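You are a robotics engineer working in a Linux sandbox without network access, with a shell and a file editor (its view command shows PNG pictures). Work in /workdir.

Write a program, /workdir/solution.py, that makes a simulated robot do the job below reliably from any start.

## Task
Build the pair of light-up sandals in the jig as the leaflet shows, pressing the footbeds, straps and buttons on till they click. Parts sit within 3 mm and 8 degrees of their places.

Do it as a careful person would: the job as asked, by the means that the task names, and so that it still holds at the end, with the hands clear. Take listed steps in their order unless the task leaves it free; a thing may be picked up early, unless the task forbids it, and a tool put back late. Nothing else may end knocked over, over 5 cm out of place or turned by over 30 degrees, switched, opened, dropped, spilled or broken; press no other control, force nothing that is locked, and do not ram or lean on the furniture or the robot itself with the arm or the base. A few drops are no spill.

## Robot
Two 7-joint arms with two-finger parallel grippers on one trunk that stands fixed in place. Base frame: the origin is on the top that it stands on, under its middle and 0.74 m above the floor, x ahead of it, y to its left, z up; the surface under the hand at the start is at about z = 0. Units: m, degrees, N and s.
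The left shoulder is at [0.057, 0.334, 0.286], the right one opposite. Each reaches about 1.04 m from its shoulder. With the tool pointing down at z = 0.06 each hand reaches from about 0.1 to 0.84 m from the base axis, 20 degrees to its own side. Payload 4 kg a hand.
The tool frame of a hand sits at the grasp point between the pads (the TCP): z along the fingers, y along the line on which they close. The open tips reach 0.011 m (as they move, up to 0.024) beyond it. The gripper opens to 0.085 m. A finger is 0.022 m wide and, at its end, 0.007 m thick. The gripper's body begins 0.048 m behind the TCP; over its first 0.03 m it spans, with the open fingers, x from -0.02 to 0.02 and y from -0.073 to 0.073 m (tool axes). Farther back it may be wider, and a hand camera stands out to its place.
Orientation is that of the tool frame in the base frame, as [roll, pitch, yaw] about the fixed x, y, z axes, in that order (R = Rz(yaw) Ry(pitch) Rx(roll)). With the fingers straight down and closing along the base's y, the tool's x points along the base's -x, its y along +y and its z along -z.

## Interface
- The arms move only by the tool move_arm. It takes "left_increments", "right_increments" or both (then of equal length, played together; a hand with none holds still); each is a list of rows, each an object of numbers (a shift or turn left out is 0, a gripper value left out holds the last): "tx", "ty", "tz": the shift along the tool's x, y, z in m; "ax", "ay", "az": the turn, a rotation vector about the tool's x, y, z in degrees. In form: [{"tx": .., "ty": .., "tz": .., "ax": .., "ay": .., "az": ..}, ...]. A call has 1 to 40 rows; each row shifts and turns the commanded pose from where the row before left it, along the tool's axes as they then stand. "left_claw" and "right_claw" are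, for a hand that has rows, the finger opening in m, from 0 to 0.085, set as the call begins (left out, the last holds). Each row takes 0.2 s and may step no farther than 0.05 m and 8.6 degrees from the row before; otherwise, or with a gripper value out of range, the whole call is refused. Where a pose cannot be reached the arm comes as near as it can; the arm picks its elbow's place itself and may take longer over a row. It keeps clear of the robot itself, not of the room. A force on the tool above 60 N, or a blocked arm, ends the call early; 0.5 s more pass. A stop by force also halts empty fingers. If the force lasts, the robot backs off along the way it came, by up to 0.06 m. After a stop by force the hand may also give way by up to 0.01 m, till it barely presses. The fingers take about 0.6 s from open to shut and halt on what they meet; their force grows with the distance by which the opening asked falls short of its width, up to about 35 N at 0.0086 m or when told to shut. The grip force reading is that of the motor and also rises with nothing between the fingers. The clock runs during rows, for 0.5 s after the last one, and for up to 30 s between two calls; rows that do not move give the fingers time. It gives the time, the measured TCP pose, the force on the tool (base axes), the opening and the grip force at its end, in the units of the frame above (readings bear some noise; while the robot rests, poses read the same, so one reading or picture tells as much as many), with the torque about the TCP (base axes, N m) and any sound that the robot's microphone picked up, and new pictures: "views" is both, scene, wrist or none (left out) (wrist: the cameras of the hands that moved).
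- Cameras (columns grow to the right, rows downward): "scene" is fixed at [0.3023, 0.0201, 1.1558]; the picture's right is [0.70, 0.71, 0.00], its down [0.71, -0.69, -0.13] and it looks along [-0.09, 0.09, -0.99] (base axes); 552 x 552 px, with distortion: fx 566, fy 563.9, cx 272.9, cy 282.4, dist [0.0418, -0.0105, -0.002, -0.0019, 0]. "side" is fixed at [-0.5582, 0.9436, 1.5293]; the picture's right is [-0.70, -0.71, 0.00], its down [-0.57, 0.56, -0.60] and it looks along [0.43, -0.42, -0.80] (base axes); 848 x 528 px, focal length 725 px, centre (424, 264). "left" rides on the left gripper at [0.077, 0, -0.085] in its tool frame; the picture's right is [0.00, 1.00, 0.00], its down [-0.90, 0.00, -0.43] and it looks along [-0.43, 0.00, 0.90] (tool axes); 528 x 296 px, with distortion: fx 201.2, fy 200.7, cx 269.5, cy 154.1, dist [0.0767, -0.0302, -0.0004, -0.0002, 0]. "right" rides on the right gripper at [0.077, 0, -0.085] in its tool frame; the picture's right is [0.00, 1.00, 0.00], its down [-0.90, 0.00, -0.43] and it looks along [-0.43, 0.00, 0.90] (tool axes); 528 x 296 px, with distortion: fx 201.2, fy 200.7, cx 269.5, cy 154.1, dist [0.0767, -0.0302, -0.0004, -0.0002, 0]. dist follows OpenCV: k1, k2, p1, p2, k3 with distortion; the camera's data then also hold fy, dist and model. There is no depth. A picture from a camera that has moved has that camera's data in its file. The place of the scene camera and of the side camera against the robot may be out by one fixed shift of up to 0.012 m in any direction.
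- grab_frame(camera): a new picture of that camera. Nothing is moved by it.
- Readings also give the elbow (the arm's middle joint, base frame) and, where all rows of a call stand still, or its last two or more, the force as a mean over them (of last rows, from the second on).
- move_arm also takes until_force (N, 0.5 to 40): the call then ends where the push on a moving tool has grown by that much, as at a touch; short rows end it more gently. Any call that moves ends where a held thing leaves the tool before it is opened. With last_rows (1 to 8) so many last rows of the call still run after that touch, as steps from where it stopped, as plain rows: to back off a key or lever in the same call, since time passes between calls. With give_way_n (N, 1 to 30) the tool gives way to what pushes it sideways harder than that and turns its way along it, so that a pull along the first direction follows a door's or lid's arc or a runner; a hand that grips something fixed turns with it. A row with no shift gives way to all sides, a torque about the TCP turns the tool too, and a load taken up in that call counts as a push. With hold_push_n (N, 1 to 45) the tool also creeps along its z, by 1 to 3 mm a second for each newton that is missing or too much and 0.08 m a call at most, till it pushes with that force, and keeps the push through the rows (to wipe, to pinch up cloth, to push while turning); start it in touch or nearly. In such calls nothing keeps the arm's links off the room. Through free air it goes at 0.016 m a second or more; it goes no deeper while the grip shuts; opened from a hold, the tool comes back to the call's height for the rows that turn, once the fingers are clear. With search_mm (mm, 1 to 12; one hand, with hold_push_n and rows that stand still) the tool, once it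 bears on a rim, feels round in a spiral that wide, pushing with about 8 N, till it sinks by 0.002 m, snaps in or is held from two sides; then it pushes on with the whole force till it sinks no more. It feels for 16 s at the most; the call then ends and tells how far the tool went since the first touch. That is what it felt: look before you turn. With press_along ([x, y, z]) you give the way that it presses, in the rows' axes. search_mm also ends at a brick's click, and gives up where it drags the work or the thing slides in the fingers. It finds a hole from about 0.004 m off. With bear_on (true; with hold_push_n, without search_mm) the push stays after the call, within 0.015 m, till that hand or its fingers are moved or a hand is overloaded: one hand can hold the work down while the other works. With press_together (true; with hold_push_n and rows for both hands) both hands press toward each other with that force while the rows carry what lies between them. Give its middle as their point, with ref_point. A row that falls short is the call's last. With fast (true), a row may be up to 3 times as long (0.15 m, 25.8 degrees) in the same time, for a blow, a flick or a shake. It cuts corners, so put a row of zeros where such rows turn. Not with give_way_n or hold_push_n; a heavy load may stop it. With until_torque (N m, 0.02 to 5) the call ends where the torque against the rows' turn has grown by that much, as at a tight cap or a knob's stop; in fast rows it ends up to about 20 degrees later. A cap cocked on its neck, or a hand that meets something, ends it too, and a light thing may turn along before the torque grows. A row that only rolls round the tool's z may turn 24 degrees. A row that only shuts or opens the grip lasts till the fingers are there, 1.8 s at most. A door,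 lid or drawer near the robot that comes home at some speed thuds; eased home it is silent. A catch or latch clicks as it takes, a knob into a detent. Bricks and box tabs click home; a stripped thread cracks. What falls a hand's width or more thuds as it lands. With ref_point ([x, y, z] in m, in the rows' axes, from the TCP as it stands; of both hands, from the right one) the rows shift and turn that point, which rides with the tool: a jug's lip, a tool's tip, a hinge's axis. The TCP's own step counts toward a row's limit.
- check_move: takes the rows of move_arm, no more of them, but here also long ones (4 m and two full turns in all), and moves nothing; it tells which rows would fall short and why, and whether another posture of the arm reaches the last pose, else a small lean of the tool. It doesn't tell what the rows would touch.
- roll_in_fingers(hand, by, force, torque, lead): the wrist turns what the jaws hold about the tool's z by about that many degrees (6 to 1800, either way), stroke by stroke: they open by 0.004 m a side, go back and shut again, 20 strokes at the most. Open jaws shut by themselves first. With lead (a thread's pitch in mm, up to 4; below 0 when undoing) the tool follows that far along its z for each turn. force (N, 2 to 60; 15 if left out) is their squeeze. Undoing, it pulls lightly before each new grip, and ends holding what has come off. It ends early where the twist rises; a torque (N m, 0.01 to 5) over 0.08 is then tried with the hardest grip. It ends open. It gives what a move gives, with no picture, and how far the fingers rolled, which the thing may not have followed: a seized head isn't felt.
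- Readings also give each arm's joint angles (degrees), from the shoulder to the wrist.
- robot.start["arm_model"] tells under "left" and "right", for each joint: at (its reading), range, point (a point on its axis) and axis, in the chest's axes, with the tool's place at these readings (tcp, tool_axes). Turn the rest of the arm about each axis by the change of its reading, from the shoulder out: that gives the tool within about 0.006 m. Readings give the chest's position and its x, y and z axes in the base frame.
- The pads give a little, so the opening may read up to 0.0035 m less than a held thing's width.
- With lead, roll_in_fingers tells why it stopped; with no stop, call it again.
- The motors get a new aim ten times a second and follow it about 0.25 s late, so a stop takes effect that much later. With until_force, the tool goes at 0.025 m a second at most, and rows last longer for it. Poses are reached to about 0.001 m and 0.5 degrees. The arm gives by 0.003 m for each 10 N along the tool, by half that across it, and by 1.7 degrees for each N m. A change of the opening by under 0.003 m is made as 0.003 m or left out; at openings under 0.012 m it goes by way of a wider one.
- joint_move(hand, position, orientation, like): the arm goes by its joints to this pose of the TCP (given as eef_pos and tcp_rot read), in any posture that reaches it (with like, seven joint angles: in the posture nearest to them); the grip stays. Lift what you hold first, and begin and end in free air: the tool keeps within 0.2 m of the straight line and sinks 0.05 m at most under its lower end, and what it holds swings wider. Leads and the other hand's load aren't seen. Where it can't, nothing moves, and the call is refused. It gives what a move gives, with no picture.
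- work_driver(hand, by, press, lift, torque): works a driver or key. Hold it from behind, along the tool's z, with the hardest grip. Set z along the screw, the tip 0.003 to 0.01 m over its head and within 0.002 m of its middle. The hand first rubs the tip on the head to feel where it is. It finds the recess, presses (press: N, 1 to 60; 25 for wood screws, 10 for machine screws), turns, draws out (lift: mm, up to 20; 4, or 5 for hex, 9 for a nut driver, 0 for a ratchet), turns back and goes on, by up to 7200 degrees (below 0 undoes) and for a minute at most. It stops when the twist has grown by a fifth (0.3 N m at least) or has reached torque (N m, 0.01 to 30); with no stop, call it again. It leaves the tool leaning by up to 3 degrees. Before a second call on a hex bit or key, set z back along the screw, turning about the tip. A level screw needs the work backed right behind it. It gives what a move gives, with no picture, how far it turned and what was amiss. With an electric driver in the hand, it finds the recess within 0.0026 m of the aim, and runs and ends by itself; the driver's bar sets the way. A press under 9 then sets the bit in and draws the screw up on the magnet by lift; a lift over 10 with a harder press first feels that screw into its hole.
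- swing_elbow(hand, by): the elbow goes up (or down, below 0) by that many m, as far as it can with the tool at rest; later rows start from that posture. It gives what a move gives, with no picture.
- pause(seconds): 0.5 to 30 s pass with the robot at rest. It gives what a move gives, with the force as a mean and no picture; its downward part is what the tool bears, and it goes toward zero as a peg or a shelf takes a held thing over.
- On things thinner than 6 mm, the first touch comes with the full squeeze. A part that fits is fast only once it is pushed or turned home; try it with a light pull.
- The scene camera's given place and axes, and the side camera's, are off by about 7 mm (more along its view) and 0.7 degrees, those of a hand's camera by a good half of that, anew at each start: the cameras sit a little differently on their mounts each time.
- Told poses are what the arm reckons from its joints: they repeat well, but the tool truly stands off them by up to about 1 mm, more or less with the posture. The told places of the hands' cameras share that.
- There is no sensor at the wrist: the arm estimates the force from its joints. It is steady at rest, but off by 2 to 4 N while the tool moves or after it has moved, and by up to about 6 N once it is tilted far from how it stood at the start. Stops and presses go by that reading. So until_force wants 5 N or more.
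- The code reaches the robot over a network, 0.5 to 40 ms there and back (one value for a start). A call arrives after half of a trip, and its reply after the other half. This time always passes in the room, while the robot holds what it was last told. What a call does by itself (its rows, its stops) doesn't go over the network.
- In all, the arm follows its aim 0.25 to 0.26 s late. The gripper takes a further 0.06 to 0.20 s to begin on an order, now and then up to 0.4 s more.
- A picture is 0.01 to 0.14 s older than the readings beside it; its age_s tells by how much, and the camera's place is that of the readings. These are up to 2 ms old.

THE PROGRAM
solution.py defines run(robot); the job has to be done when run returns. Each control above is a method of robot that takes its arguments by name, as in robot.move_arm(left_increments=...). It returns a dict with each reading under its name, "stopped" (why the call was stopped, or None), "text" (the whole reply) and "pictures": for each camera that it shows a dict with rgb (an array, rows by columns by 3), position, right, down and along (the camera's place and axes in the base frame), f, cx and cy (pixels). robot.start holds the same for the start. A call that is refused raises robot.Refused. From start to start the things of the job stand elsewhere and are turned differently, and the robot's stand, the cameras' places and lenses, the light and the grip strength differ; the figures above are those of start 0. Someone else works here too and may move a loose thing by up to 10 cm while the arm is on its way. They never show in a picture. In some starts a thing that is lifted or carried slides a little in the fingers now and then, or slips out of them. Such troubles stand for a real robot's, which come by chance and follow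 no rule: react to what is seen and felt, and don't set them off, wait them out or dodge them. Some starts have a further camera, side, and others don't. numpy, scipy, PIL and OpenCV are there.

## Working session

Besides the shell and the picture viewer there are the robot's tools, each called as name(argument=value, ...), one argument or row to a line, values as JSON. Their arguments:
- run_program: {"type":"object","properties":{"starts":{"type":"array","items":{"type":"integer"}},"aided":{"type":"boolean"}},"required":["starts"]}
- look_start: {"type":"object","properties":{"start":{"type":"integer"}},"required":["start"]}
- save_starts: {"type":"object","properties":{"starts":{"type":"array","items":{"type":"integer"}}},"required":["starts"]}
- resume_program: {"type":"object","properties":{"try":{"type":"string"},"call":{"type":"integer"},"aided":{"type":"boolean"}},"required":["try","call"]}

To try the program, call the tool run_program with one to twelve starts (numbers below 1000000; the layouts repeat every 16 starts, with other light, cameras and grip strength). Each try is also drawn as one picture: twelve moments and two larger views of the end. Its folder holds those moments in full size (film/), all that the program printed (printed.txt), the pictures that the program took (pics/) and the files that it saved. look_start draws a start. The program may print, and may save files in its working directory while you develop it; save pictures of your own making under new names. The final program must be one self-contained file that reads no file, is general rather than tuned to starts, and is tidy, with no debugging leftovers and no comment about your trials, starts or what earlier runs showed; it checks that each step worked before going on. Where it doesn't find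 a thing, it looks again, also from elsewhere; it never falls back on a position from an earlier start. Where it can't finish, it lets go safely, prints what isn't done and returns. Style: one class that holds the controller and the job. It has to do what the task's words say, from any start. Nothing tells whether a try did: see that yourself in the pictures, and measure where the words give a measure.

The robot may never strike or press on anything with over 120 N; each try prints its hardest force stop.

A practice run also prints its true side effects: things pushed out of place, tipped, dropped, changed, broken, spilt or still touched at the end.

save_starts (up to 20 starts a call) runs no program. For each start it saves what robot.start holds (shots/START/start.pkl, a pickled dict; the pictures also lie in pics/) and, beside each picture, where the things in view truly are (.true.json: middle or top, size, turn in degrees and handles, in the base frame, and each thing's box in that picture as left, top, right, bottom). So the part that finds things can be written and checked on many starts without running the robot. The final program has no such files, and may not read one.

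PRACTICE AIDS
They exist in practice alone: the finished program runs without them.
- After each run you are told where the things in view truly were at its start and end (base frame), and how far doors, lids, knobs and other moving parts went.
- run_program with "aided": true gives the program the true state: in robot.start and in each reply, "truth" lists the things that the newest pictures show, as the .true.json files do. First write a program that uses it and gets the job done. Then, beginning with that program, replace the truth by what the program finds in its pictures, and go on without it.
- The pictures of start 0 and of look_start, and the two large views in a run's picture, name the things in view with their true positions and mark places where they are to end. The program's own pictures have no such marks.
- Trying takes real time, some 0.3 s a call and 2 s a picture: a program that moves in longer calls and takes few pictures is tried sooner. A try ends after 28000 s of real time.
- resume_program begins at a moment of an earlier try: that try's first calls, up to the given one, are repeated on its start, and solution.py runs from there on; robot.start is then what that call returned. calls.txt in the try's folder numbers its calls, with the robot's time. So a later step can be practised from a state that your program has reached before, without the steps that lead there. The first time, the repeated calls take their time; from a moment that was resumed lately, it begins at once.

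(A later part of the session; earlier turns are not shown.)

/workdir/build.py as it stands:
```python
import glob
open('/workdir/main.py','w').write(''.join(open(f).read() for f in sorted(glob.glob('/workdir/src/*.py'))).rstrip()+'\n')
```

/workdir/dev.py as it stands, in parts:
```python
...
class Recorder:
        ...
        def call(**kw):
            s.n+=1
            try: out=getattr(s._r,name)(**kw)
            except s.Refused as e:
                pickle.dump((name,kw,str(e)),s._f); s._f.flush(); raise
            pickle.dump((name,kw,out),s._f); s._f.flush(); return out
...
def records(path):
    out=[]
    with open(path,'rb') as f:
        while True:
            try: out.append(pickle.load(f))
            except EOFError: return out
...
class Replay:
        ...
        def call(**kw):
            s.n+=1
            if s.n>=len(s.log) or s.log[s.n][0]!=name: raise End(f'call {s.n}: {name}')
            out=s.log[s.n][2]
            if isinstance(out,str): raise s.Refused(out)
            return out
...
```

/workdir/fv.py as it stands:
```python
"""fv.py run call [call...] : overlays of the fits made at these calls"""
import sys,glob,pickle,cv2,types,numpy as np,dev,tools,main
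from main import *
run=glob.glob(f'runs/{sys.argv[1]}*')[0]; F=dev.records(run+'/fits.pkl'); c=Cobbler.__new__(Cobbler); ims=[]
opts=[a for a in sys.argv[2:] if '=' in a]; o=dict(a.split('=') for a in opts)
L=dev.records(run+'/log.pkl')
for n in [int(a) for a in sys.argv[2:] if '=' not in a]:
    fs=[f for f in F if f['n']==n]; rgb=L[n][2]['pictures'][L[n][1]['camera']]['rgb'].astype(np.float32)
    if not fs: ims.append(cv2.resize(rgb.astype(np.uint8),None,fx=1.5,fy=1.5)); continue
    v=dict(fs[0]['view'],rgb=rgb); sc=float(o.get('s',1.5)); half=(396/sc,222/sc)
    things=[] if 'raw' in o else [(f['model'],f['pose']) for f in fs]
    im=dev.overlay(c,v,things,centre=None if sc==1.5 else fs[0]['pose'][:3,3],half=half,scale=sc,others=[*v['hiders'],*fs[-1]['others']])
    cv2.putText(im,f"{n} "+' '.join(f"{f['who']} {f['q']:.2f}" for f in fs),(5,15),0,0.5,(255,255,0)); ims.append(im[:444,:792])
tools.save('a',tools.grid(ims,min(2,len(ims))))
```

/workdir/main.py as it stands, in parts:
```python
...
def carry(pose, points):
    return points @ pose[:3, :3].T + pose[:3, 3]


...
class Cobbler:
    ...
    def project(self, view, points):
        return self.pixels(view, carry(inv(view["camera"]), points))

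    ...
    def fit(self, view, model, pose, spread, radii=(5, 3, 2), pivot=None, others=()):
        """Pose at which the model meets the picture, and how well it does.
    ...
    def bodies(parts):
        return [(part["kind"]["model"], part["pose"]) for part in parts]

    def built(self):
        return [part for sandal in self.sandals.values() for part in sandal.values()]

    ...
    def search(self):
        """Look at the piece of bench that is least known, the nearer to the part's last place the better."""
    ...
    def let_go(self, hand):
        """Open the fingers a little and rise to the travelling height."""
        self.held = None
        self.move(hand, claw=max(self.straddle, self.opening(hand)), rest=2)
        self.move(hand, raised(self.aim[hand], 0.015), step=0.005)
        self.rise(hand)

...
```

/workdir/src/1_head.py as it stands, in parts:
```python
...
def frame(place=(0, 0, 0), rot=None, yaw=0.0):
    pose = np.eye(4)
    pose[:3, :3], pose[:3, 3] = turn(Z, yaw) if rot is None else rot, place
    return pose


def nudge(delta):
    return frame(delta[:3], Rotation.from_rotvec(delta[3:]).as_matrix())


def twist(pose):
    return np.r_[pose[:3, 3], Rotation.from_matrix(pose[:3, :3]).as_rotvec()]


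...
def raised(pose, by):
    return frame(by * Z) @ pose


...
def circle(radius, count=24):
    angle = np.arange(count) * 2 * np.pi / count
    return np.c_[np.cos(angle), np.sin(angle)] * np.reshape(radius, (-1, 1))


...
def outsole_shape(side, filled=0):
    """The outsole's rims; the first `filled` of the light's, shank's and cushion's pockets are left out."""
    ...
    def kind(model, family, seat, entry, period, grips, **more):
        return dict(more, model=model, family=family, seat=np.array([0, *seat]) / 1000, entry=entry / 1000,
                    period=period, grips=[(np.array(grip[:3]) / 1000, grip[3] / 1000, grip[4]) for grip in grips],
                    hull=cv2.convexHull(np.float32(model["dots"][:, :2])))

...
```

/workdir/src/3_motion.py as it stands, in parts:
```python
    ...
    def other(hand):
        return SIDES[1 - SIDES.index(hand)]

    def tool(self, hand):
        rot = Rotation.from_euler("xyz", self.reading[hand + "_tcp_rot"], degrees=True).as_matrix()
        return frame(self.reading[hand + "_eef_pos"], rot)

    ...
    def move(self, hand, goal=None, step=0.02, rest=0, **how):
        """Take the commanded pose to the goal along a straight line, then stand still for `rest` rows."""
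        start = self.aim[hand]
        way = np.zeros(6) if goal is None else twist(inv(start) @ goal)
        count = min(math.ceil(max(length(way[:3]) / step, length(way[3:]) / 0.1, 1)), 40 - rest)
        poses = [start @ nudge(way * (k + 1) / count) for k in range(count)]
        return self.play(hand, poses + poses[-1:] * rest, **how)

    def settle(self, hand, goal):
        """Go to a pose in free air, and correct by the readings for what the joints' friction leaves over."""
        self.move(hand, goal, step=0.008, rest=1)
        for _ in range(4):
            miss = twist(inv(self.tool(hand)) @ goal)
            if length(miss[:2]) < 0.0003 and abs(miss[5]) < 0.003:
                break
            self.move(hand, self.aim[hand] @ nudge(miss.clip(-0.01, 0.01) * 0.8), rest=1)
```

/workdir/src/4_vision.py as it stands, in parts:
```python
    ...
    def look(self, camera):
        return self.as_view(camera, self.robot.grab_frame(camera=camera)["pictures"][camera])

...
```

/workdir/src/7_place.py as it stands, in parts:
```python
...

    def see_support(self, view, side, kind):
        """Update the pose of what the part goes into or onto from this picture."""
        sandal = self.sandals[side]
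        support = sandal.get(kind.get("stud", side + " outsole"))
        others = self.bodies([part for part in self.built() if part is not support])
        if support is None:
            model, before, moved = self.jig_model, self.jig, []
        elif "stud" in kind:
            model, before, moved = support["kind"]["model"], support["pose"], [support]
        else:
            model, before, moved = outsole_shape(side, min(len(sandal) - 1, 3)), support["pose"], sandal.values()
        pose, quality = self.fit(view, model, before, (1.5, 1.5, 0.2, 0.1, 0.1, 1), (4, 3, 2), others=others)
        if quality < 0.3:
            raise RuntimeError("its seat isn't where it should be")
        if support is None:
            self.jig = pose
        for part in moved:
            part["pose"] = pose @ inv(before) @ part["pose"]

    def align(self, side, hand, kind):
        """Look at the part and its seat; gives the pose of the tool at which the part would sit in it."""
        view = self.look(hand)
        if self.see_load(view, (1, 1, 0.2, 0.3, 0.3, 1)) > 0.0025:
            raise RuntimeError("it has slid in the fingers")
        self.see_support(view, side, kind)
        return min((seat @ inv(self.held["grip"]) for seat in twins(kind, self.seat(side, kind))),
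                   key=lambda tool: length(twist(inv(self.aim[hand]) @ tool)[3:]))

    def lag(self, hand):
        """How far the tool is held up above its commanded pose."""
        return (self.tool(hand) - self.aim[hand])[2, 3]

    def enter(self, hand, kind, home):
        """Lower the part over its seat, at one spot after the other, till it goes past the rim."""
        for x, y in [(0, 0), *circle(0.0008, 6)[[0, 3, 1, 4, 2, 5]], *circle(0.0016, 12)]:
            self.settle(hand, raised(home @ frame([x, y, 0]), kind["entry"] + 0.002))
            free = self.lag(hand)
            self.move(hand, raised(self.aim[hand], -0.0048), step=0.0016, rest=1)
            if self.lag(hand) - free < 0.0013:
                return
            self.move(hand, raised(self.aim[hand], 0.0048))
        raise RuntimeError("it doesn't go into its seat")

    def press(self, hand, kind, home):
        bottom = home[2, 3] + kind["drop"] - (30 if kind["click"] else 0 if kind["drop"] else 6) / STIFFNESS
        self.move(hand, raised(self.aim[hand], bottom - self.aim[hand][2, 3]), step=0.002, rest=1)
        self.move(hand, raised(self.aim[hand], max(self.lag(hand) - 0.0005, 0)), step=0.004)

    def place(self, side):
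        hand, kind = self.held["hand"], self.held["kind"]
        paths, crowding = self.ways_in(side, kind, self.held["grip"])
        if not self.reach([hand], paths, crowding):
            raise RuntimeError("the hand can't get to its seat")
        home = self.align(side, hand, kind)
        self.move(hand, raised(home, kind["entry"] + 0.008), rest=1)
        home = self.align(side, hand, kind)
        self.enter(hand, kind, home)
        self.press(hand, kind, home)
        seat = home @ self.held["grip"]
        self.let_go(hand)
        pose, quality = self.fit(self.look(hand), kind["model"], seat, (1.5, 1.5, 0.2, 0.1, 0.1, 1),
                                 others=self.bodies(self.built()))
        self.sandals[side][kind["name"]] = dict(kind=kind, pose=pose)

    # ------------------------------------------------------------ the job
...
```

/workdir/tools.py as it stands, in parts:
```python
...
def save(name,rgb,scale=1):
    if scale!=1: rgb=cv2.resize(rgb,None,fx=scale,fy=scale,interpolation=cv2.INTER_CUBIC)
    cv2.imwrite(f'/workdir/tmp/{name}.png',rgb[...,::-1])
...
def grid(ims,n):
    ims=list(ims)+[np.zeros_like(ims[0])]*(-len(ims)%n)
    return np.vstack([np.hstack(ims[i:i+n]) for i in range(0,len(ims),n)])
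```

```bash
cd /workdir && sed -n 19,85p runs/011_start4/out.txt | cut -c1-5,19-150; python3 fv.py 011 30 32 63 65
```

```text
  25      pick r z35.5 err [-0.17  0.25  0.17] F [-1.3, 1.3, -0.6] w56.3 g 5.1 
  26      pick r z135.8 err [-0.47  0.05  0.47] F [-1.4, 2.1, -0.7] w56.0 g 5.7 
  27      fit see_load q0.88 d [-0.19  0.29 -0.17] [ 0.35 -0.27 -0.19] at [278.3  145.67 108.73] -105.4
  27    > place 
  27      > travel right [273.31  22.46 137.08] yaw -180 lean 0
  29      fit see_load q0.86 d [ 0.01  0.   -0.01] [-0.05 -0.07  0.04] at [276.07  22.46 110.41] -90.2
  29      fit see_support q1.00 d [0.1  0.52 0.12] [-0.03 -0.14 -0.12] at [276.84 -30.87   0.13] -90.1
  30      place r z49.8 err [-0.54 -0.04 -0.29] F [0.0, 0.9, 0.9] w56.0 g 4.9 
  31      fit see_load q0.89 d [-0.04 -0.03  0.06] [-0.06  0.    0.03] at [276.34  22.56  22.76] -90.2
  31      fit see_support q0.96 d [ 0.24 -0.03 -0.1 ] [0.03 0.06 0.02] at [276.81 -31.11   0.02] -90.0
  31      > enter home z 37.6
  32        settle r z44.0 err [-0.57  0.38  0.02] F [-1.3, 0.2, 0.9] w56.0 g 5.1 
  33        settle r z43.4 err [ 0.17 -0.42 -0.56] F [-1.1, 0.1, 1.2] w56.0 g 5.3 
  34        settle r z44.4 err [ 0.38  0.2  -0.01] F [-1.7, 0.1, 0.6] w56.0 g 4.8 
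  35        settle r z44.4 err [-0.36  0.38  0.32] F [-0.6, 1.5, 1.1] w56.0 g 4.8 
  36        settle r z44.3 err [-0.89  0.61  0.56] F [-0.7, 1.5, 1.1] w56.0 g 5.2 
  37        enter r z39.0 err [-0.79 -0.29  0.06] F [-0.4, 0.7, 0.8] w56.0 g 4.9 
  38      press r z37.6 err [-0.89 -0.19 -0.34] F [-1.5, 0.6, 0.4] w56.0 g 5.3 
  39      press r z37.1 err [-0.89  0.11  0.16] F [-0.5, 0.5, 0.8] w56.3 g 5.2 
  40      press r z37.0 err [-0.19  0.41  1.06] F [-0.7, 0.8, 3.6] w56.3 g 4.8 
  41      press r z36.7 err [-0.29  0.51  1.76] F [-1.2, 0.3, 6.0] w56.3 g 5.2 
  42      press r z36.7 err [-0.29  0.51  2.76] F [-1.2, 0.1, 6.7] w56.3 g 5.2 
  43      press r z35.9 err [-0.29  0.51  2.96] F [-1.3, -0.3, 5.6] w56.3 g 5.2 
  44      press r z35.0 err [-0.39  0.31  3.06] F [-1.5, -0.5, 6.1] w56.3 g 6.2 
  45      press r z35.1 err [-0.39  0.31  0.6 ] F [-0.6, 0.6, 1.0] w56.3 g 5.2 
  46      let_go r z35.0 err [-0.39  0.31  0.5 ] F [-0.6, 0.2, 0.5] w72.0 g 0.2 
  47      let_go r z49.5 err [0.01 0.31 0.  ] F [0.2, 1.3, 0.3] w72.0 g 0.0 
  48      rise r z126.0 err [-0.29  0.31  0.49] F [-1.9, 0.2, 1.0] w72.0 g 0.0 
  49      fit place q0.95 d [ 0.05 -0.68 -0.08] [-0.02  0.    0.1 ] at [276.16  22.22  10.47] -89.9
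  49  NOTE fitted: left left outsole
  49  > install ==== right right outsole
  49    > pick [ 241.15 -222.79] -95 worth 0.62
  49      > travel left [ 238.16 -222.54  135.33] yaw -5 lean 0
  49        > travel right [ 329.8 -329.9  450. ] yaw 180 lean 0
  54      pick l z55.5 err [-0.73  0.12  0.27] F [-0.3, 0.1, -1.8] w71.2 g 0.1 
  55      fit pick q0.79 d [ 0.12 -0.23 -0.  ] [ 0.   -0.   -0.01] at [ 240.68 -220.88   -0.  ] -94.8
  56      pick l z54.8 err [-0.49 -0.08 -0.43] F [-0.5, -0.3, 0.0] w71.2 g 0.1 
  57      pick l z26.1 err [-0.49 -0.18  0.77] F [0.2, 0.7, -1.0] w71.2 g 0.0 
  58      grasp l z26.5 err [-0.39 -0.08  1.17] F [0.3, 0.5, 0.4] w62.7 g 1.4 
  59      grasp l z27.0 err [-0.19 -0.48  1.67] F [0.7, 0.7, 0.8] w59.5 g 2.3 
  60      grasp l z27.3 err [-0.19 -0.58  1.97] F [0.1, 1.2, 2.0] w56.3 g 6.2 
  61      pick l z35.6 err [-0.69  0.62  0.27] F [0.7, -0.5, -2.1] w56.0 g 4.0 
  62      pick l z135.9 err [0.21 0.32 0.57] F [-1.6, 0.3, -1.9] w56.0 g 4.2 
  63      fit see_load q0.76 d [ 0.51 -0.26 -0.54] [ 0.06  0.13 -0.33] at [ 240.73 -220.46  108.05] -95.2
  63    > place 
  63      > travel left [273.91 -84.43 137.85] yaw 0 lean 0
  65      fit see_load q0.75 d [-0.07  0.1  -0.12] [-0.11  0.1  -0.03] at [276.78 -84.2  110.23] -90.3
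  65      fit see_support q0.00 d [ 0. -0. -0.] [-0.  0.  0.] at [276.81 -31.11   0.02] -90.0
  65    NOTE right outsole for the right sandal: its seat isn't where it should be
  65    > set_aside 
  65      > travel left [333.92 148.8  137.96] yaw 0 lean 0
  68      set_aside l z39.5 err [ 0.38 -0.1  -0.46] F [-0.5, 1.0, -0.2] w56.0 g 4.6 
  69      set_aside l z27.1 err [0. 0. 0.] F [0.6, 0.0, -0.8] w56.0 g 3.7 {'stopped': "stopped in row 8 (left hand): the force on the too
  70      let_go l z27.1 err [0. 0. 0.] F [0.6, 0.3, -0.5] w71.5 g 0.0 
  71      let_go l z42.7 err [-0.1 -0.   0.6] F [-1.5, 4.2, -3.7] w71.5 g 0.0 
  72      rise l z125.7 err [ 0.4  -0.    0.75] F [1.4, 0.6, -0.3] w71.5 g 0.0 
  72    > pick [336.93 148.85] -90 worth 1.00
  72      > travel left [333.93 148.85 135.33] yaw -0 lean 0
  74      pick l z135.3 err [ 0.37  0.65 -0.03] F [-1.4, 0.8, -2.7] w85.1 g 0.0 
  76      pick l z55.3 err [-0.19 -0.07  0.07] F [0.1, 1.9, -0.9] w71.2 g 0.1 
  77      fit pick q0.84 d [ 0.13 -0.19 -0.  ] [ 0.   -0.   -0.08] at [337.4  148.87  -0.  ] -89.7
  78      pick l z55.6 err [ 0.1  -0.05  0.37] F [0.1, 1.6, -0.7] w71.2 g 0.1 
  79      pick l z25.8 err [-0.4  -0.05  0.47] F [-0.3, 2.7, 1.0] w71.2 g 0.1 
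  80      grasp l z26.2 err [-0.4  -0.05  0.87] F [-0.3, 2.4, 2.4] w62.7 g 0.9 
  81      grasp l z26.7 err [-0.5   0.15  1.37] F [-0.2, 2.5, 2.4] w59.5 g 2.4 
  82      grasp l z26.9 err [-0.5   0.05  1.57] F [-0.6, 3.1, 4.4] w56.3 g 5.1 
  83      pick l z35.3 err [-0.4  -0.35 -0.03] F [-0.4, 1.9, -3.5] w56.0 g 4.3 Traceback (most recent call last):
  File "/workdir/fv.py", line 8, in <module>
    fs=[f for f in F if f['n']==n]; rgb=L[n][2]['pictures'][L[n][1]['camera']]['rgb'].astype(np.float32)
                                                            ~~~~~~~^^^^^^^^^^
KeyError: 'camera'
```

View /workdir/tmp/a.png

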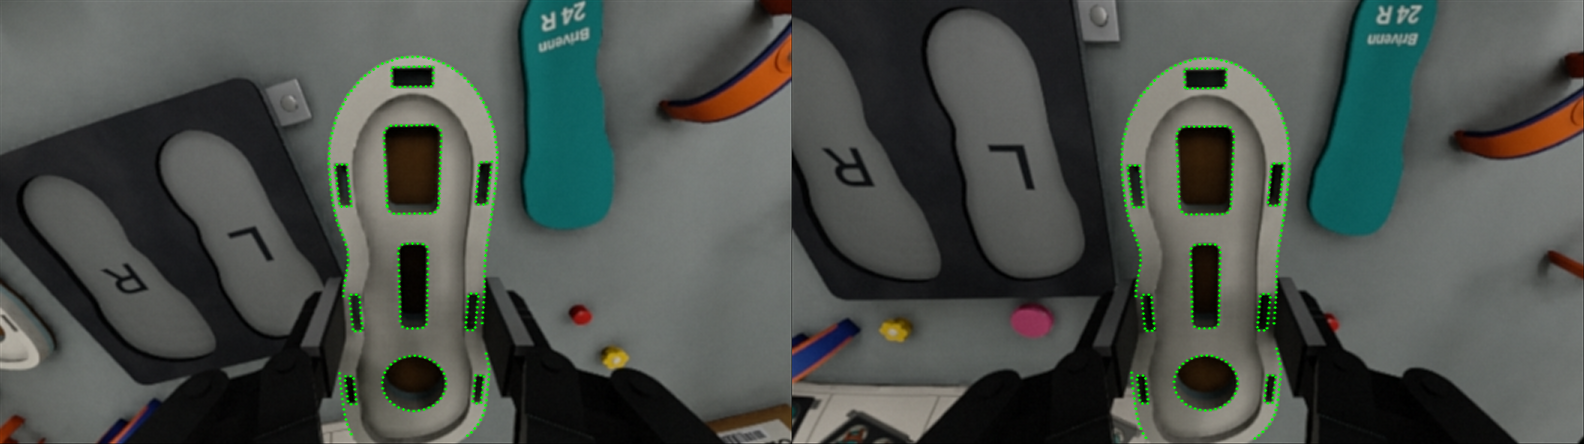

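```bash
cd /workdir && python3 - <<'E'
import dev,numpy as np,main,types
from main import *
L=dev.records('runs/008_start4/log.pkl'); c=Cobbler(types.SimpleNamespace(start=L[0][2]))
last=None
for n,kw,out in L[10:]:
    if n=='move_arm':
        q=np.array(out['left_joint angles']); r=kw['left_increments'][0]
        p=np.array(out['left_eef_pos'])*1e3
        if last is not None: print(np.round([-r['tx']*1e3,r['ty']*1e3,-r['tz']*1e3],1),'dq',np.round(q-last[0],1),'dp',p-last[1],out['left_tcp_rot'],out['left_wrist_torque'])
        last=q,p
E
```

```text
[-0.  0. -0.] dq [0. 0. 0. 0. 0. 0. 0.] dp [0.  0.  0.2] [-180.0, 0.2, 179.9] [-0.17, -0.16, 0.12]
[-0.  0. -0.] dq [0. 0. 0. 0. 0. 0. 0.] dp [ 0.   0.  -0.1] [-180.0, 0.2, 179.9] [-0.12, -0.12, 0.12]
[ 0.3  0.  -0. ] dq [0. 0. 0. 0. 0. 0. 0.] dp [0. 0. 0.] [-180.0, 0.2, 179.9] [-0.13, -0.13, 0.12]
[ 0.3  0.  -0. ] dq [-0.2  0.   0.  -0.1  0.   0.   0.1] dp [0.9 0.3 0.3] [-180.0, 0.2, 179.9] [-0.2, -0.15, 0.09]
[ 0.3  0.  -0. ] dq [0. 0. 0. 0. 0. 0. 0.] dp [0. 0. 0.] [-180.0, 0.2, 179.9] [-0.21, -0.19, 0.08]
[ 0.3  0.  -0. ] dq [0. 0. 0. 0. 0. 0. 0.] dp [0. 0. 0.] [-180.0, 0.2, 179.9] [-0.18, -0.17, 0.08]
[ 0.3  0.  -0. ] dq [0. 0. 0. 0. 0. 0. 0.] dp [0. 0. 0.] [-180.0, 0.2, 179.9] [-0.19, -0.17, 0.09]
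[ 0.3  0.  -0. ] dq [-0.1  0.1  0.  -0.2  0.   0.2  0.1] dp [ 1.2 -0.5 -0.3] [-180.0, 0.2, 179.9] [-0.18, 0.0, 0.06]
[-0.   0.3 -0. ] dq [ 0.  -0.1  0.   0.2  0.  -0.2  0. ] dp [0.  1.1 0.2] [-179.9, 0.2, 179.9] [-0.03, -0.05, -0.1]
[-0.   0.3 -0. ] dq [0.  0.  0.  0.  0.  0.1 0. ] dp [-0.1  0.  -0.1] [-180.0, 0.2, 179.9] [0.0, -0.06, -0.08]
[-0.   0.3 -0. ] dq [0. 0. 0. 0. 0. 0. 0.] dp [0. 0. 0.] [-180.0, 0.2, 179.9] [-0.01, -0.1, -0.07]
[-0.   0.3 -0. ] dq [0. 0. 0. 0. 0. 0. 0.] dp [0. 0. 0.] [-180.0, 0.2, 179.9] [-0.04, -0.07, -0.07]
[-0.   0.3 -0. ] dq [-0.1 -0.1 -0.1  0.2  0.  -0.2  0. ] dp [-0.4  0.9  0. ] [-179.9, 0.2, 179.9] [-0.02, -0.01, -0.08]
[-0.   0.3 -0. ] dq [0.  0.1 0.  0.  0.  0.  0. ] dp [ 0.   0.  -0.1] [-180.0, 0.2, 179.9] [-0.02, -0.02, -0.1]
[-0.  0. -1.] dq [ 0.   0.1  0.   0.   0.  -0.1  0. ] dp [ 0.  -0.3 -1.1] [-180.0, 0.2, 179.9] [-0.1, 0.16, -0.01]
[-0.  0. -1.] dq [ 0.   0.1  0.   0.1  0.1 -0.2  0. ] dp [ 0.   0.2 -1. ] [-180.0, 0.2, 179.9] [0.03, -0.09, -0.01]
[-0.  0. -1.] dq [0. 0. 0. 0. 0. 0. 0.] dp [0.  0.  0.2] [-180.0, 0.2, 179.9] [-0.01, -0.06, 0.02]
[-0.  0. -1.] dq [ 0.   0.1  0.   0.   0.  -0.1  0. ] dp [ 0.   0.  -1.1] [-180.0, 0.2, 179.9] [-0.01, 0.05, 0.0]
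[-0.  0. -1.] dq [ 0.   0.1  0.   0.   0.  -0.2  0. ] dp [ 0.  -0.1 -1.1] [-180.0, 0.2, 179.9] [-0.32, -0.07, -0.04]
[-0.  0. -1.] dq [ 0.   0.2  0.   0.1  0.  -0.2  0. ] dp [ 0.1  0.1 -1. ] [-180.0, 0.2, 179.9] [-0.44, -0.09, 0.02]
[-0.  0. -1.] dq [ 0.   0.1  0.   0.   0.  -0.1 -0.1] dp [ 0.   0.2 -0.9] [-180.0, 0.2, 179.9] [-0.3, -0.13, 0.07]
[-0.  0. -1.] dq [ 0.   0.1  0.   0.1  0.1 -0.2  0. ] dp [-0.1  0.  -0.9] [-180.0, 0.2, 179.9] [-0.16, -0.1, 0.07]
[-0.3 -0.3 -0. ] dq [0. 0. 0. 0. 0. 0. 0.] dp [ 0.  -0.1  0.1] [-180.0, 0.2, 179.9] [-0.17, -0.11, 0.11]
[-0.3 -0.3 -0. ] dq [0. 0. 0. 0. 0. 0. 0.] dp [0. 0. 0.] [-180.0, 0.2, 179.9] [-0.15, -0.07, 0.06]
[-0.3 -0.3 -0. ] dq [0. 0. 0. 0. 0. 0. 0.] dp [0. 0. 0.] [-180.0, 0.2, 179.9] [-0.15, -0.11, 0.1]
[-0.3 -0.3 -0. ] dq [ 0.1  0.1  0.  -0.2  0.   0.1 -0.2] dp [-0.7 -1.2 -0.3] [-180.0, 0.2, 179.9] [-0.4, 0.08, -0.02]
[-0.3 -0.3 -0. ] dq [0.  0.  0.  0.  0.  0.  0.1] dp [0.  0.  0.1] [-180.0, 0.2, 179.9] [-0.38, 0.09, -0.03]
[-0.3 -0.3 -0. ] dq [ 0.2 -0.1  0.   0.1  0.   0.  -0.2] dp [-1.1 -0.6 -0.2] [-180.0, 0.2, 179.9] [-0.29, 0.16, 0.0]
```

```bash
cd /workdir && python3 - <<'E'
p='src/3_motion.py'; s=open(p).read()
i=s.index('    def settle(')
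s=s[:i]+'''    def lag(self, hand):
        """How far the tool is held up above its commanded pose."""
        return (self.tool(hand) - self.aim[hand])[2, 3]

    def sink(self, hand, goal):
        """Go down to the goal in small steps, steering by the readings; tells whether nothing held the tool up."""
        height = (self.aim[hand] - goal)[2, 3]
        count = max(round(height / 0.0016), 1)
        for _ in range(count):
            miss = twist(inv(self.tool(hand)) @ goal) * [1, 1, 0, 0, 0, 1]
            self.move(hand, raised(self.aim[hand] @ nudge(0.6 * miss.clip(-0.005, 0.005)), -height / count))
            if self.lag(hand) > 0.0019:
                return False
        return True

'''
open(p,'w').write(s)
p='src/7_place.py'; s=open(p).read()
i=s.index('    def see_support'); j=s.index('    def align')
s=s[:i]+'''    def see_support(self, view, side, kind):
        """Update the poses of the jig and all in it from what the part goes into or onto, or from its neighbour."""
        if not self.sandals[side]:
            side = self.other(side)
        sandal = self.sandals[side]
        support = sandal.get(kind.get("stud", side + " outsole"))
        if support is None:
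            model, before = self.jig_model, self.jig
        else:
            model = support["kind"]["model"] if "stud" in kind else outsole_shape(side, min(len(sandal) - 1, 3))
            before = support["pose"]
        pose, quality = self.fit(view, model, before, (1.5, 1.5, 0.1, 0.03, 0.03, 1), (4, 3, 2),
                                 others=self.bodies([part for part in self.built() if part is not support]))
        if quality < 0.3:
            raise RuntimeError("its seat isn't where it should be")
        self.jig = pose @ inv(before) @ self.jig
        for part in self.built():
            part["pose"] = pose @ inv(before) @ part["pose"]

'''+s[j:]
i=s.index('    def lag'); j=s.index('    def press')
s=s[:i]+'''    def enter(self, hand, kind, home):
        """Lower the part over its seat, at one spot after the other, till it goes past the rim."""
        for x, y in [(0, 0), *circle(0.0009, 6)[[0, 3, 1, 4, 2, 5]], *circle(0.0018, 12)]:
            spot = home @ frame([x, y, 0])
            self.move(hand, raised(spot, kind["entry"] + 0.0034))
            if self.sink(hand, raised(spot, kind["entry"] - 0.003)):
                return
            self.move(hand, raised(self.aim[hand], 0.004))
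        raise RuntimeError("it doesn't go into its seat")

'''+s[j:]
s=s.replace('''        pose, quality = self.fit(self.look(hand), kind["model"], seat, (1.5, 1.5, 0.2, 0.1, 0.1, 1),
                                 others=self.bodies(self.built()))''','''        view = self.look(hand)
        self.sandals[side][kind["name"]] = part = dict(kind=kind, pose=seat)
        self.see_support(view, side, kind)
        part["pose"], quality = self.fit(view, kind["model"], part["pose"], (1.5, 1.5, 0.1, 0.03, 0.03, 1),
                                         others=self.bodies([other for other in self.built() if other is not part]))''').replace('''        self.sandals[side][kind["name"]] = dict(kind=kind, pose=pose)
''','')
s=s.replace('(1, 1, 0.2, 0.3, 0.3, 1)','(1, 1, 0.1, 0.3, 0.3, 1)')
open(p,'w').write(s)
E
sed -n '/def place/,/# ---/p' src/7_place.py
```

```text
    def place(self, side):
        hand, kind = self.held["hand"], self.held["kind"]
        paths, crowding = self.ways_in(side, kind, self.held["grip"])
        if not self.reach([hand], paths, crowding):
            raise RuntimeError("the hand can't get to its seat")
        home = self.align(side, hand, kind)
        self.move(hand, raised(home, kind["entry"] + 0.008), rest=1)
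        home = self.align(side, hand, kind)
        self.enter(hand, kind, home)
        self.press(hand, kind, home)
        seat = home @ self.held["grip"]
        self.let_go(hand)
        view = self.look(hand)
        self.sandals[side][kind["name"]] = part = dict(kind=kind, pose=seat)
        self.see_support(view, side, kind)
        part["pose"], quality = self.fit(view, kind["model"], part["pose"], (1.5, 1.5, 0.1, 0.03, 0.03, 1),
                                         others=self.bodies([other for other in self.built() if other is not part]))

    # ------------------------------------------------------------ the job
```

```bash
cd /workdir && python3 - <<'E'
p='src/7_place.py'; s=open(p).read()
i=s.index('        seat = home @ self.held'); j=s.index('    # ------------------------------------------------------------ the job')
s=s[:i]+'''        self.let_go(hand)
        self.inspect(side, hand, kind)

    def inspect(self, side, hand, kind):
        """Count the part as fitted if a new picture shows it in its seat."""
        view = self.look(hand)
        view["hiders"].append((kind["model"], self.seat(side, kind)))
        self.see_support(view, side, kind)
        seat = self.seat(side, kind)
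        pose, quality = self.fit(view, kind["model"], seat, (1.5, 1.5, 0.1, 0.03, 0.03, 3 * (kind["period"] > 30)),
                                 others=self.bodies(self.built()))
        self.sandals[side][kind["name"]] = dict(kind=kind, pose=pose)

'''+s[j:]
s=s.replace('''        if not self.sandals[side]:
            side = self.other(side)
        sandal = self.sandals[side]
''','''        side = side if self.sandals[side] else self.other(side)
        sandal = self.sandals[side]
''')
s=s.replace('''        if support is None:
            model, before = self.jig_model, self.jig
        else:
            model = support["kind"]["model"] if "stud" in kind else outsole_shape(side, min(len(sandal) - 1, 3))
            before = support["pose"]
''','''        model, before = (support["kind"]["model"], support["pose"]) if support else (self.jig_model, self.jig)
        if support and kind["family"] != "brown" and "stud" not in kind:
            model = outsole_shape(side, min(len(sandal) - bool(self.held), 3))
''')
open(p,'w').write(s)
E
python3 build.py
```

```text
(no output)
```

run_program(
  starts=[4],
)

```text
start 4: the program ran to its end; ended at 408 s after 254 calls; force stops 0; side effects: as light l is still touched; picture: runs/012_start4/film.png
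truly, at the start (base frame, m): left outsole middle [0.277, 0.146, 0.009], turned -105.0 degrees; light module middle [0.233, 0.487, 0.004], turned -132.0 degrees; arch shank middle [0.166, 0.462, 0.004], turned -95.0 degrees; ball cushion middle [0.412, 0.001, 0.004], turned -57.0 degrees; right outsole middle [0.241, -0.221, 0.009], turned -95.0 degrees; arch shank middle [0.221, -0.426, 0.004], turned -102.0 degrees; ball cushion middle [0.345, -0.54, 0.004], turned 91.0 degrees; left footbed middle [0.296, -0.331, 0.005], turned -93.0 degrees; toe strap middle [0.24, 0.349, 0.025], turned -49.0 degrees; flower button middle [0.475, 0.289, 0.005], turned 29.0 degrees; instep strap middle [0.079, 0.248, 0.03], turned 173.0 degrees; round button middle [0.418, 0.263, 0.005], turned -20.0 degrees; heel strap middle [0.346, 0.454, 0.023], turned 127.0 degrees; right footbed middle [0.251, 0.258, 0.005], turned -90.0 degrees; toe strap middle [0.44, -0.464, 0.025], turned -35.0 degrees; flower button middle [0.418, -0.114, 0.005], turned -41.0 degrees
truly, at the end (base frame, m): left outsole middle [0.276, 0.023, 0.019], turned -90.0 degrees; light module middle [0.368, 0.181, 0.115], turned -45.0 degrees; arch shank middle [0.166, 0.462, 0.004], turned -95.0 degrees; ball cushion middle [0.412, 0.001, 0.004], turned -57.0 degrees; right outsole middle [0.277, -0.083, 0.019], turned -89.0 degrees; arch shank middle [0.221, -0.426, 0.004], turned -102.0 degrees; ball cushion middle [0.345, -0.54, 0.004], turned 91.0 degrees; left footbed middle [0.296, -0.331, 0.005], turned -93.0 degrees; toe strap middle [0.24, 0.349, 0.025], turned -49.0 degrees; flower button middle [0.475, 0.289, 0.005], turned 29.0 degrees; instep strap middle [0.079, 0.248, 0.03], turned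 173.0 degrees; round button middle [0.418, 0.263, 0.005], turned -20.0 degrees; heel strap middle [0.346, 0.454, 0.023], turned 127.0 degrees; right footbed middle [0.251, 0.258, 0.005], turned -90.0 degrees; toe strap middle [0.44, -0.464, 0.025], turned -35.0 degrees; flower button middle [0.418, -0.114, 0.005], turned -41.0 degrees
[219 s] #123 light module for the left sandal: it doesn't lie in the hand as it should
[252 s] #147 light module for the left sandal: it doesn't lie in the hand as it should
[286 s] #170 light module for the left sandal: it doesn't lie in the hand as it should
[318 s] #192 light module for the left sandal: it doesn't lie in the hand as it should
[348 s] #212 light module for the left sandal: it doesn't lie in the hand as it should
[379 s] #234 light module for the left sandal: it doesn't lie in the hand as it should
```

```bash
cd /workdir && cat > so.py <<'E'
"""so.py run from to [regex] : compact log"""
import sys,glob,re
run=glob.glob(f'/workdir/runs/{sys.argv[1]}*')[0]; a,b=int(sys.argv[2]),int(sys.argv[3])
for l in open(run+'/out.txt'):
    n=int(l[:4])
    if a<=n<=b and (len(sys.argv)<5 or re.search(sys.argv[4],l)):
        t=re.sub(r'\s+',' ',l[18:]).replace('[ ','[').replace(' ]',']').strip()
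        print(n,t[:170])
E
python3 so.py 012 30 124 'sink|enter|fit|NOTE|grasp|> '; python3 fv.py 012 123 147 s=4
```

```text
31 fit see_load q0.83 d [-0.08 -0.01 -0.05] [-0.06 0.03 0.09] at [277.04 22. 22.83] -89.8
31 fit see_support q0.99 d [0.11 0.76 0.07] [-0. -0.02 -0.] at [277.39 -31.02 0.11] -90.0
31 > enter home z 37.7
32 enter r z45.6 err [-0.73 -0.01 0.06] F [-1.2, 0.1, 0.7] w56.8 g 4.2
33 sink r z43.7 err [-0.29 -0.6 -0.24] F [0.5, 0.2, 1.8] w56.8 g 4.4
34 sink r z42.5 err [-0. -0.36 0.16] F [-0.5, -0.2, 1.7] w56.8 g 4.6
35 sink r z40.8 err [0.41 -0.06 0.06] F [-1.2, 0.0, 2.0] w56.8 g 4.4
36 sink r z39.4 err [-0.25 -0.18 0.26] F [-0.9, 0.1, 2.5] w56.8 g 4.5
49 fit see_support q1.00 d [-0.47 -0.51 0.02] [-0. -0.01 0.02] at [276.89 -30.55 0.12] -89.9
49 fit inspect q0.92 d [0.14 -0.26 -0.07] [-0.01 0. -0.17] at [276.58 22.67 10.61] -90.1
49 NOTE fitted: left left outsole
49 > install ==== right right outsole
49 > pick [241.37 -222.87] -95 worth 0.61
49 > travel left [238.39 -222.62 135.33] yaw -5 lean 0
49 > travel right [329.8 -329.9 450.] yaw 180 lean 0
55 fit pick q0.84 d [-0.02 -0.13 -0.] [0. 0. 0.07] at [240.76 -221.13 -0.] -94.7
58 grasp l z26.3 err [0.13 -0.02 0.97] F [-2.0, 0.8, -1.0] w62.7 g 0.8
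59 grasp l z26.6 err [0.13 -0.12 1.27] F [-1.9, 1.5, 1.1] w60.0 g 3.3
60 grasp l z26.9 err [0.23 -0.32 1.57] F [-1.0, 0.9, 1.9] w56.3 g 5.1
63 fit see_load q0.80 d [0.19 -0.35 -0.42] [0.14 0.18 -0.36] at [239.96 -220.59 108.58] -95.1
63 > place
63 > travel left [274.61 -83.92 137.32] yaw 0 lean 0
65 fit see_load q0.77 d [-0.04 0.1 -0.04] [-0.09 0.08 -0.03] at [276.81 -83.83 110.05] -89.9
65 fit see_support q0.79 d [-1.06 -0.83 -0.05] [0. -0. 0.09] at [275.75 23.73 10.56] -90.0
67 fit see_load q0.84 d [0.07 0.06 0.03] [0.08 0.02 0.03] at [276.67 -82.65 22.67] -89.9
67 fit see_support q0.84 d [-0. -0.61 -0.13] [-0. -0.01 0.14] at [275.14 23.73 10.43] -89.9
67 > enter home z 38.0
68 enter l z45.4 err [-0.84 0.57 -0.35] F [-1.1, 1.9, -0.2] w56.0 g 4.5
69 sink l z43.7 err [-0.23 0.2 -0.46] F [-1.7, 1.1, -1.1] w56.0 g 4.6
70 sink l z42.4 err [0.13 0.32 -0.16] F [0.7, 2.5, -0.1] w56.0 g 3.7
71 sink l z41.1 err [-0.59 0.36 0.14] F [-0.1, 1.0, -1.6] w56.0 g 4.2
72 sink l z39.7 err [-0.31 -0. 0.34] F [0.5, 1.1, -1.6] w56.0 g 4.2
85 fit see_support q0.85 d [-0.36 0.46 -0.01] [0. 0. -0.19] at [275.6 24.09 10.42] -90.1
85 fit inspect q0.79 d [0.53 0.74 -0.03] [0.01 -0. 0.42] at [276.8 -83.01 10.57] -89.5
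85 NOTE fitted: right right outsole
85 > install ==== left light module
85 > search
85 > travel left [245.95 452.32 195.04] yaw -120 lean 0
88 > pick [232.88 487.] 48 worth 0.22
88 > travel left [232.79 486.9 136.66] yaw 48 lean 18
93 fit pick q0.63 d [-1.14 -0.05 -0.] [-0. -0. -1.65] at [232.24 486.81 -0.] 47.5
96 grasp l z26.6 err [-0.35 -0.51 -0.06] F [1.1, 1.0, 1.1] w27.2 g 11.1
97 grasp l z26.6 err [-0.35 -0.51 -0.06] F [1.1, 0.9, 1.1] w27.2 g 19.7
98 grasp l z26.6 err [-0.35 -0.51 -0.06] F [1.2, 1.2, 1.2] w26.9 g 33.6
101 fit see_load q0.55 d [-1.38 -0.25 -0.13] [0.21 -0.28 5.24] at [231.27 486.11 110.37] 52.7
101 > set_aside
101 > travel left [365.99 181.72 136.72] yaw 40 lean 18
108 > pick [365.58 181.03] 45 worth 1.00
108 > travel left [365.58 181.03 138.02] yaw -45 lean 0
113 fit pick q0.63 d [-0.33 -0.45 -0.] [-0. 0. -1.33] at [367.23 182.68 -0.] 39.5
116 grasp l z28.2 err [0.07 -0.58 0.18] F [0.2, 1.3, 0.2] w20.0 g 10.3
117 grasp l z28.2 err [0.07 -0.58 0.18] F [0.4, 1.5, 0.4] w20.0 g 20.2
118 grasp l z28.2 err [0.07 -0.58 0.18] F [0.2, 1.3, 0.3] w20.0 g 34.8
121 fit see_load q0.44 d [-0.18 1.6 -0.27] [-0.49 0.09 -0.94] at [365.97 184.19 109.83] 38.5
121 > place
121 > travel left [221.34 24.05 138.45] yaw 1 lean 1
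123 fit see_load q0.20 d [0.06 -0.55 -0.05] [-0.28 -0.08 1.25] at [220.31 24.25 109.89] 91.2
123 NOTE light module for the left sandal: it doesn't lie in the hand as it should
123 > set_aside
123 > travel left [397.32 182.63 138.45] yaw 46 lean 1
```

View /workdir/tmp/a.png

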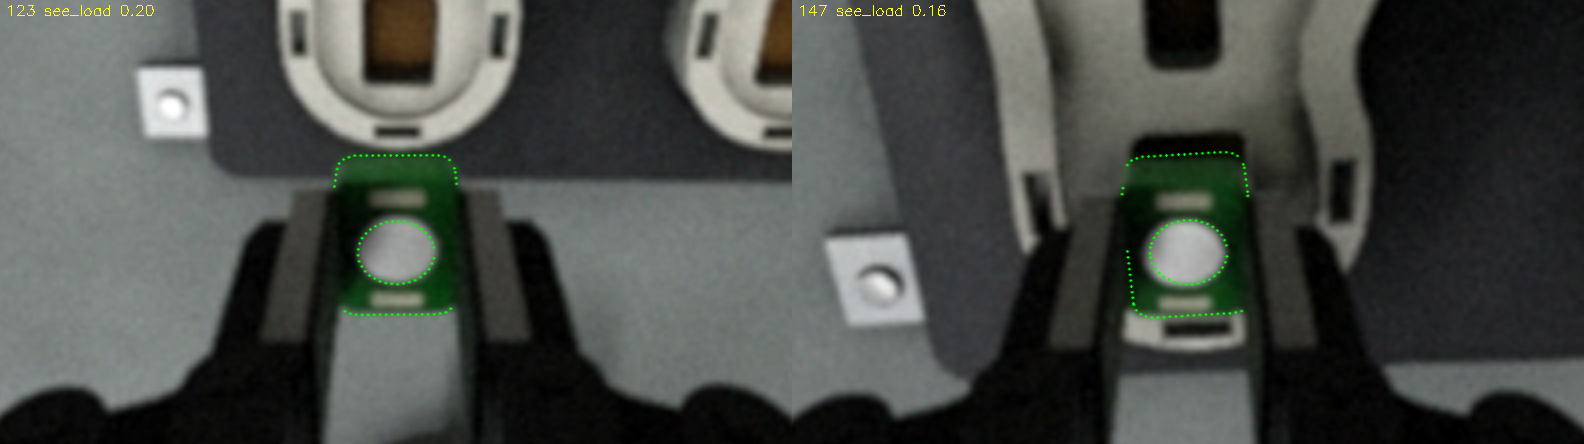

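```bash
cd /workdir && cat > rect.py <<'E'
"""rect.py run z half res call.. : top-down rectified crops in the fitted part's frame (mm grid ticks)"""
import sys,glob,cv2,numpy as np,dev,tools
from main import *
run=glob.glob(f'runs/{sys.argv[1]}*')[0]; F=dev.records(run+'/fits.pkl'); L=dev.records(run+'/log.pkl'); c=Cobbler.__new__(Cobbler); ims=[]
z,half,res=map(float,sys.argv[2:5])
for n in map(int,sys.argv[5:]):
    f=[f for f in F if f['n']==n][0]; rgb=L[n][2]['pictures'][L[n][1]['camera']]['rgb']
    a=np.arange(-half,half,res); G=np.stack([*np.meshgrid(a,-a),np.full((len(a),len(a)),z)],-1)/1000
    im=cv2.remap(rgb,np.float32(c.project(f['view'],carry(f['pose'],G))),None,cv2.INTER_CUBIC)
    im=(255*(im/255)**0.6).astype(np.uint8)
    for x in np.arange(-half,half,5):
        for y in np.arange(-half,half,5): cv2.circle(im,(int((x+half)/res),int((y+half)/res)),1,(255,0,0),-1)
    ims.append(im)
tools.save('a',tools.grid(ims,min(4,len(ims))))
E
python3 so.py 012 100 254 'fit (pick|see_load)' | cut -c1-90; python3 rect.py 012 8.6 20 0.1 113 121 123 147
```

```text
101 fit see_load q0.55 d [-1.38 -0.25 -0.13] [0.21 -0.28 5.24] at [231.27 486.11 110.37] 5
113 fit pick q0.63 d [-0.33 -0.45 -0.] [-0. 0. -1.33] at [367.23 182.68 -0.] 39.5
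121 fit see_load q0.44 d [-0.18 1.6 -0.27] [-0.49 0.09 -0.94] at [365.97 184.19 109.83] 38
123 fit see_load q0.20 d [0.06 -0.55 -0.05] [-0.28 -0.08 1.25] at [220.31 24.25 109.89] 91
135 fit pick q0.62 d [-0.01 0.34 0.] [-0. 0. -0.25] at [397.04 181.75 -0.] 136.2
143 fit see_load q0.32 d [0.57 1.39 -0.06] [-0.02 -0.08 0.07] at [396.07 181.14 110.34] 13
145 fit see_load q0.32 d [-0.62 -0.56 -0.06] [-0.16 -0.15 2.81] at [219.45 23.64 110.29] 9
147 fit see_load q0.16 d [-0.45 -0.9 -0.01] [-0.11 -0.02 1.07] at [220.23 24.03 32.17] 91.
160 fit pick q0.59 d [0.01 -0.08 -0.] [-0. 0. -0.11] at [367.56 181.5 -0.] 131.9
168 fit see_load q0.32 d [0.33 1.83 -0.08] [0.03 0.03 -0.31] at [365.78 181.12 110.32] 131
170 fit see_load q0.23 d [-0.54 -1.03 -0.04] [-0.15 -0.2 3.61] at [219.96 23.32 109.68] 93
182 fit pick q0.64 d [-0.34 0.31 -0.] [-0. -0. -0.51] at [397.72 181.25 -0.] 136.0
190 fit see_load q0.33 d [0.16 1.48 -0.07] [-0.08 -0.04 0.86] at [396.45 180.56 110.03] 13
192 fit see_load q0.26 d [-0.83 -0.97 -0.07] [-0.2 -0.12 2.56] at [220.06 23.38 110.06] 92
204 fit pick q0.62 d [-0.06 0.08 -0.] [-0. -0. 1.35] at [368.05 181.13 -0.] 135.2
212 fit see_load q0.28 d [0.05 1.42 -0.06] [-0.12 -0.15 0.39] at [366.41 179.95 110.14] 13
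224 fit pick q0.65 d [0.03 -0.24 -0.] [-0. 0. -0.01] at [397.19 180.52 -0.] 135.0
232 fit see_load q0.32 d [0.22 1.73 -0.08] [-0.15 -0.08 -0.73] at [395.62 179.46 110.22] 1
234 fit see_load q0.30 d [-0.59 -0.71 -0.07] [-0.29 -0.12 1.51] at [219.83 23.15 109.96] 9
246 fit pick q0.68 d [-0.17 0.18 -0.] [-0. -0. -0.77] at [368.11 181.39 -0.] 134.9
254 fit see_load q0.29 d [0.26 2.01 -0.03] [-0.16 -0.11 0.3] at [366.77 179.92 110.58] 135
```

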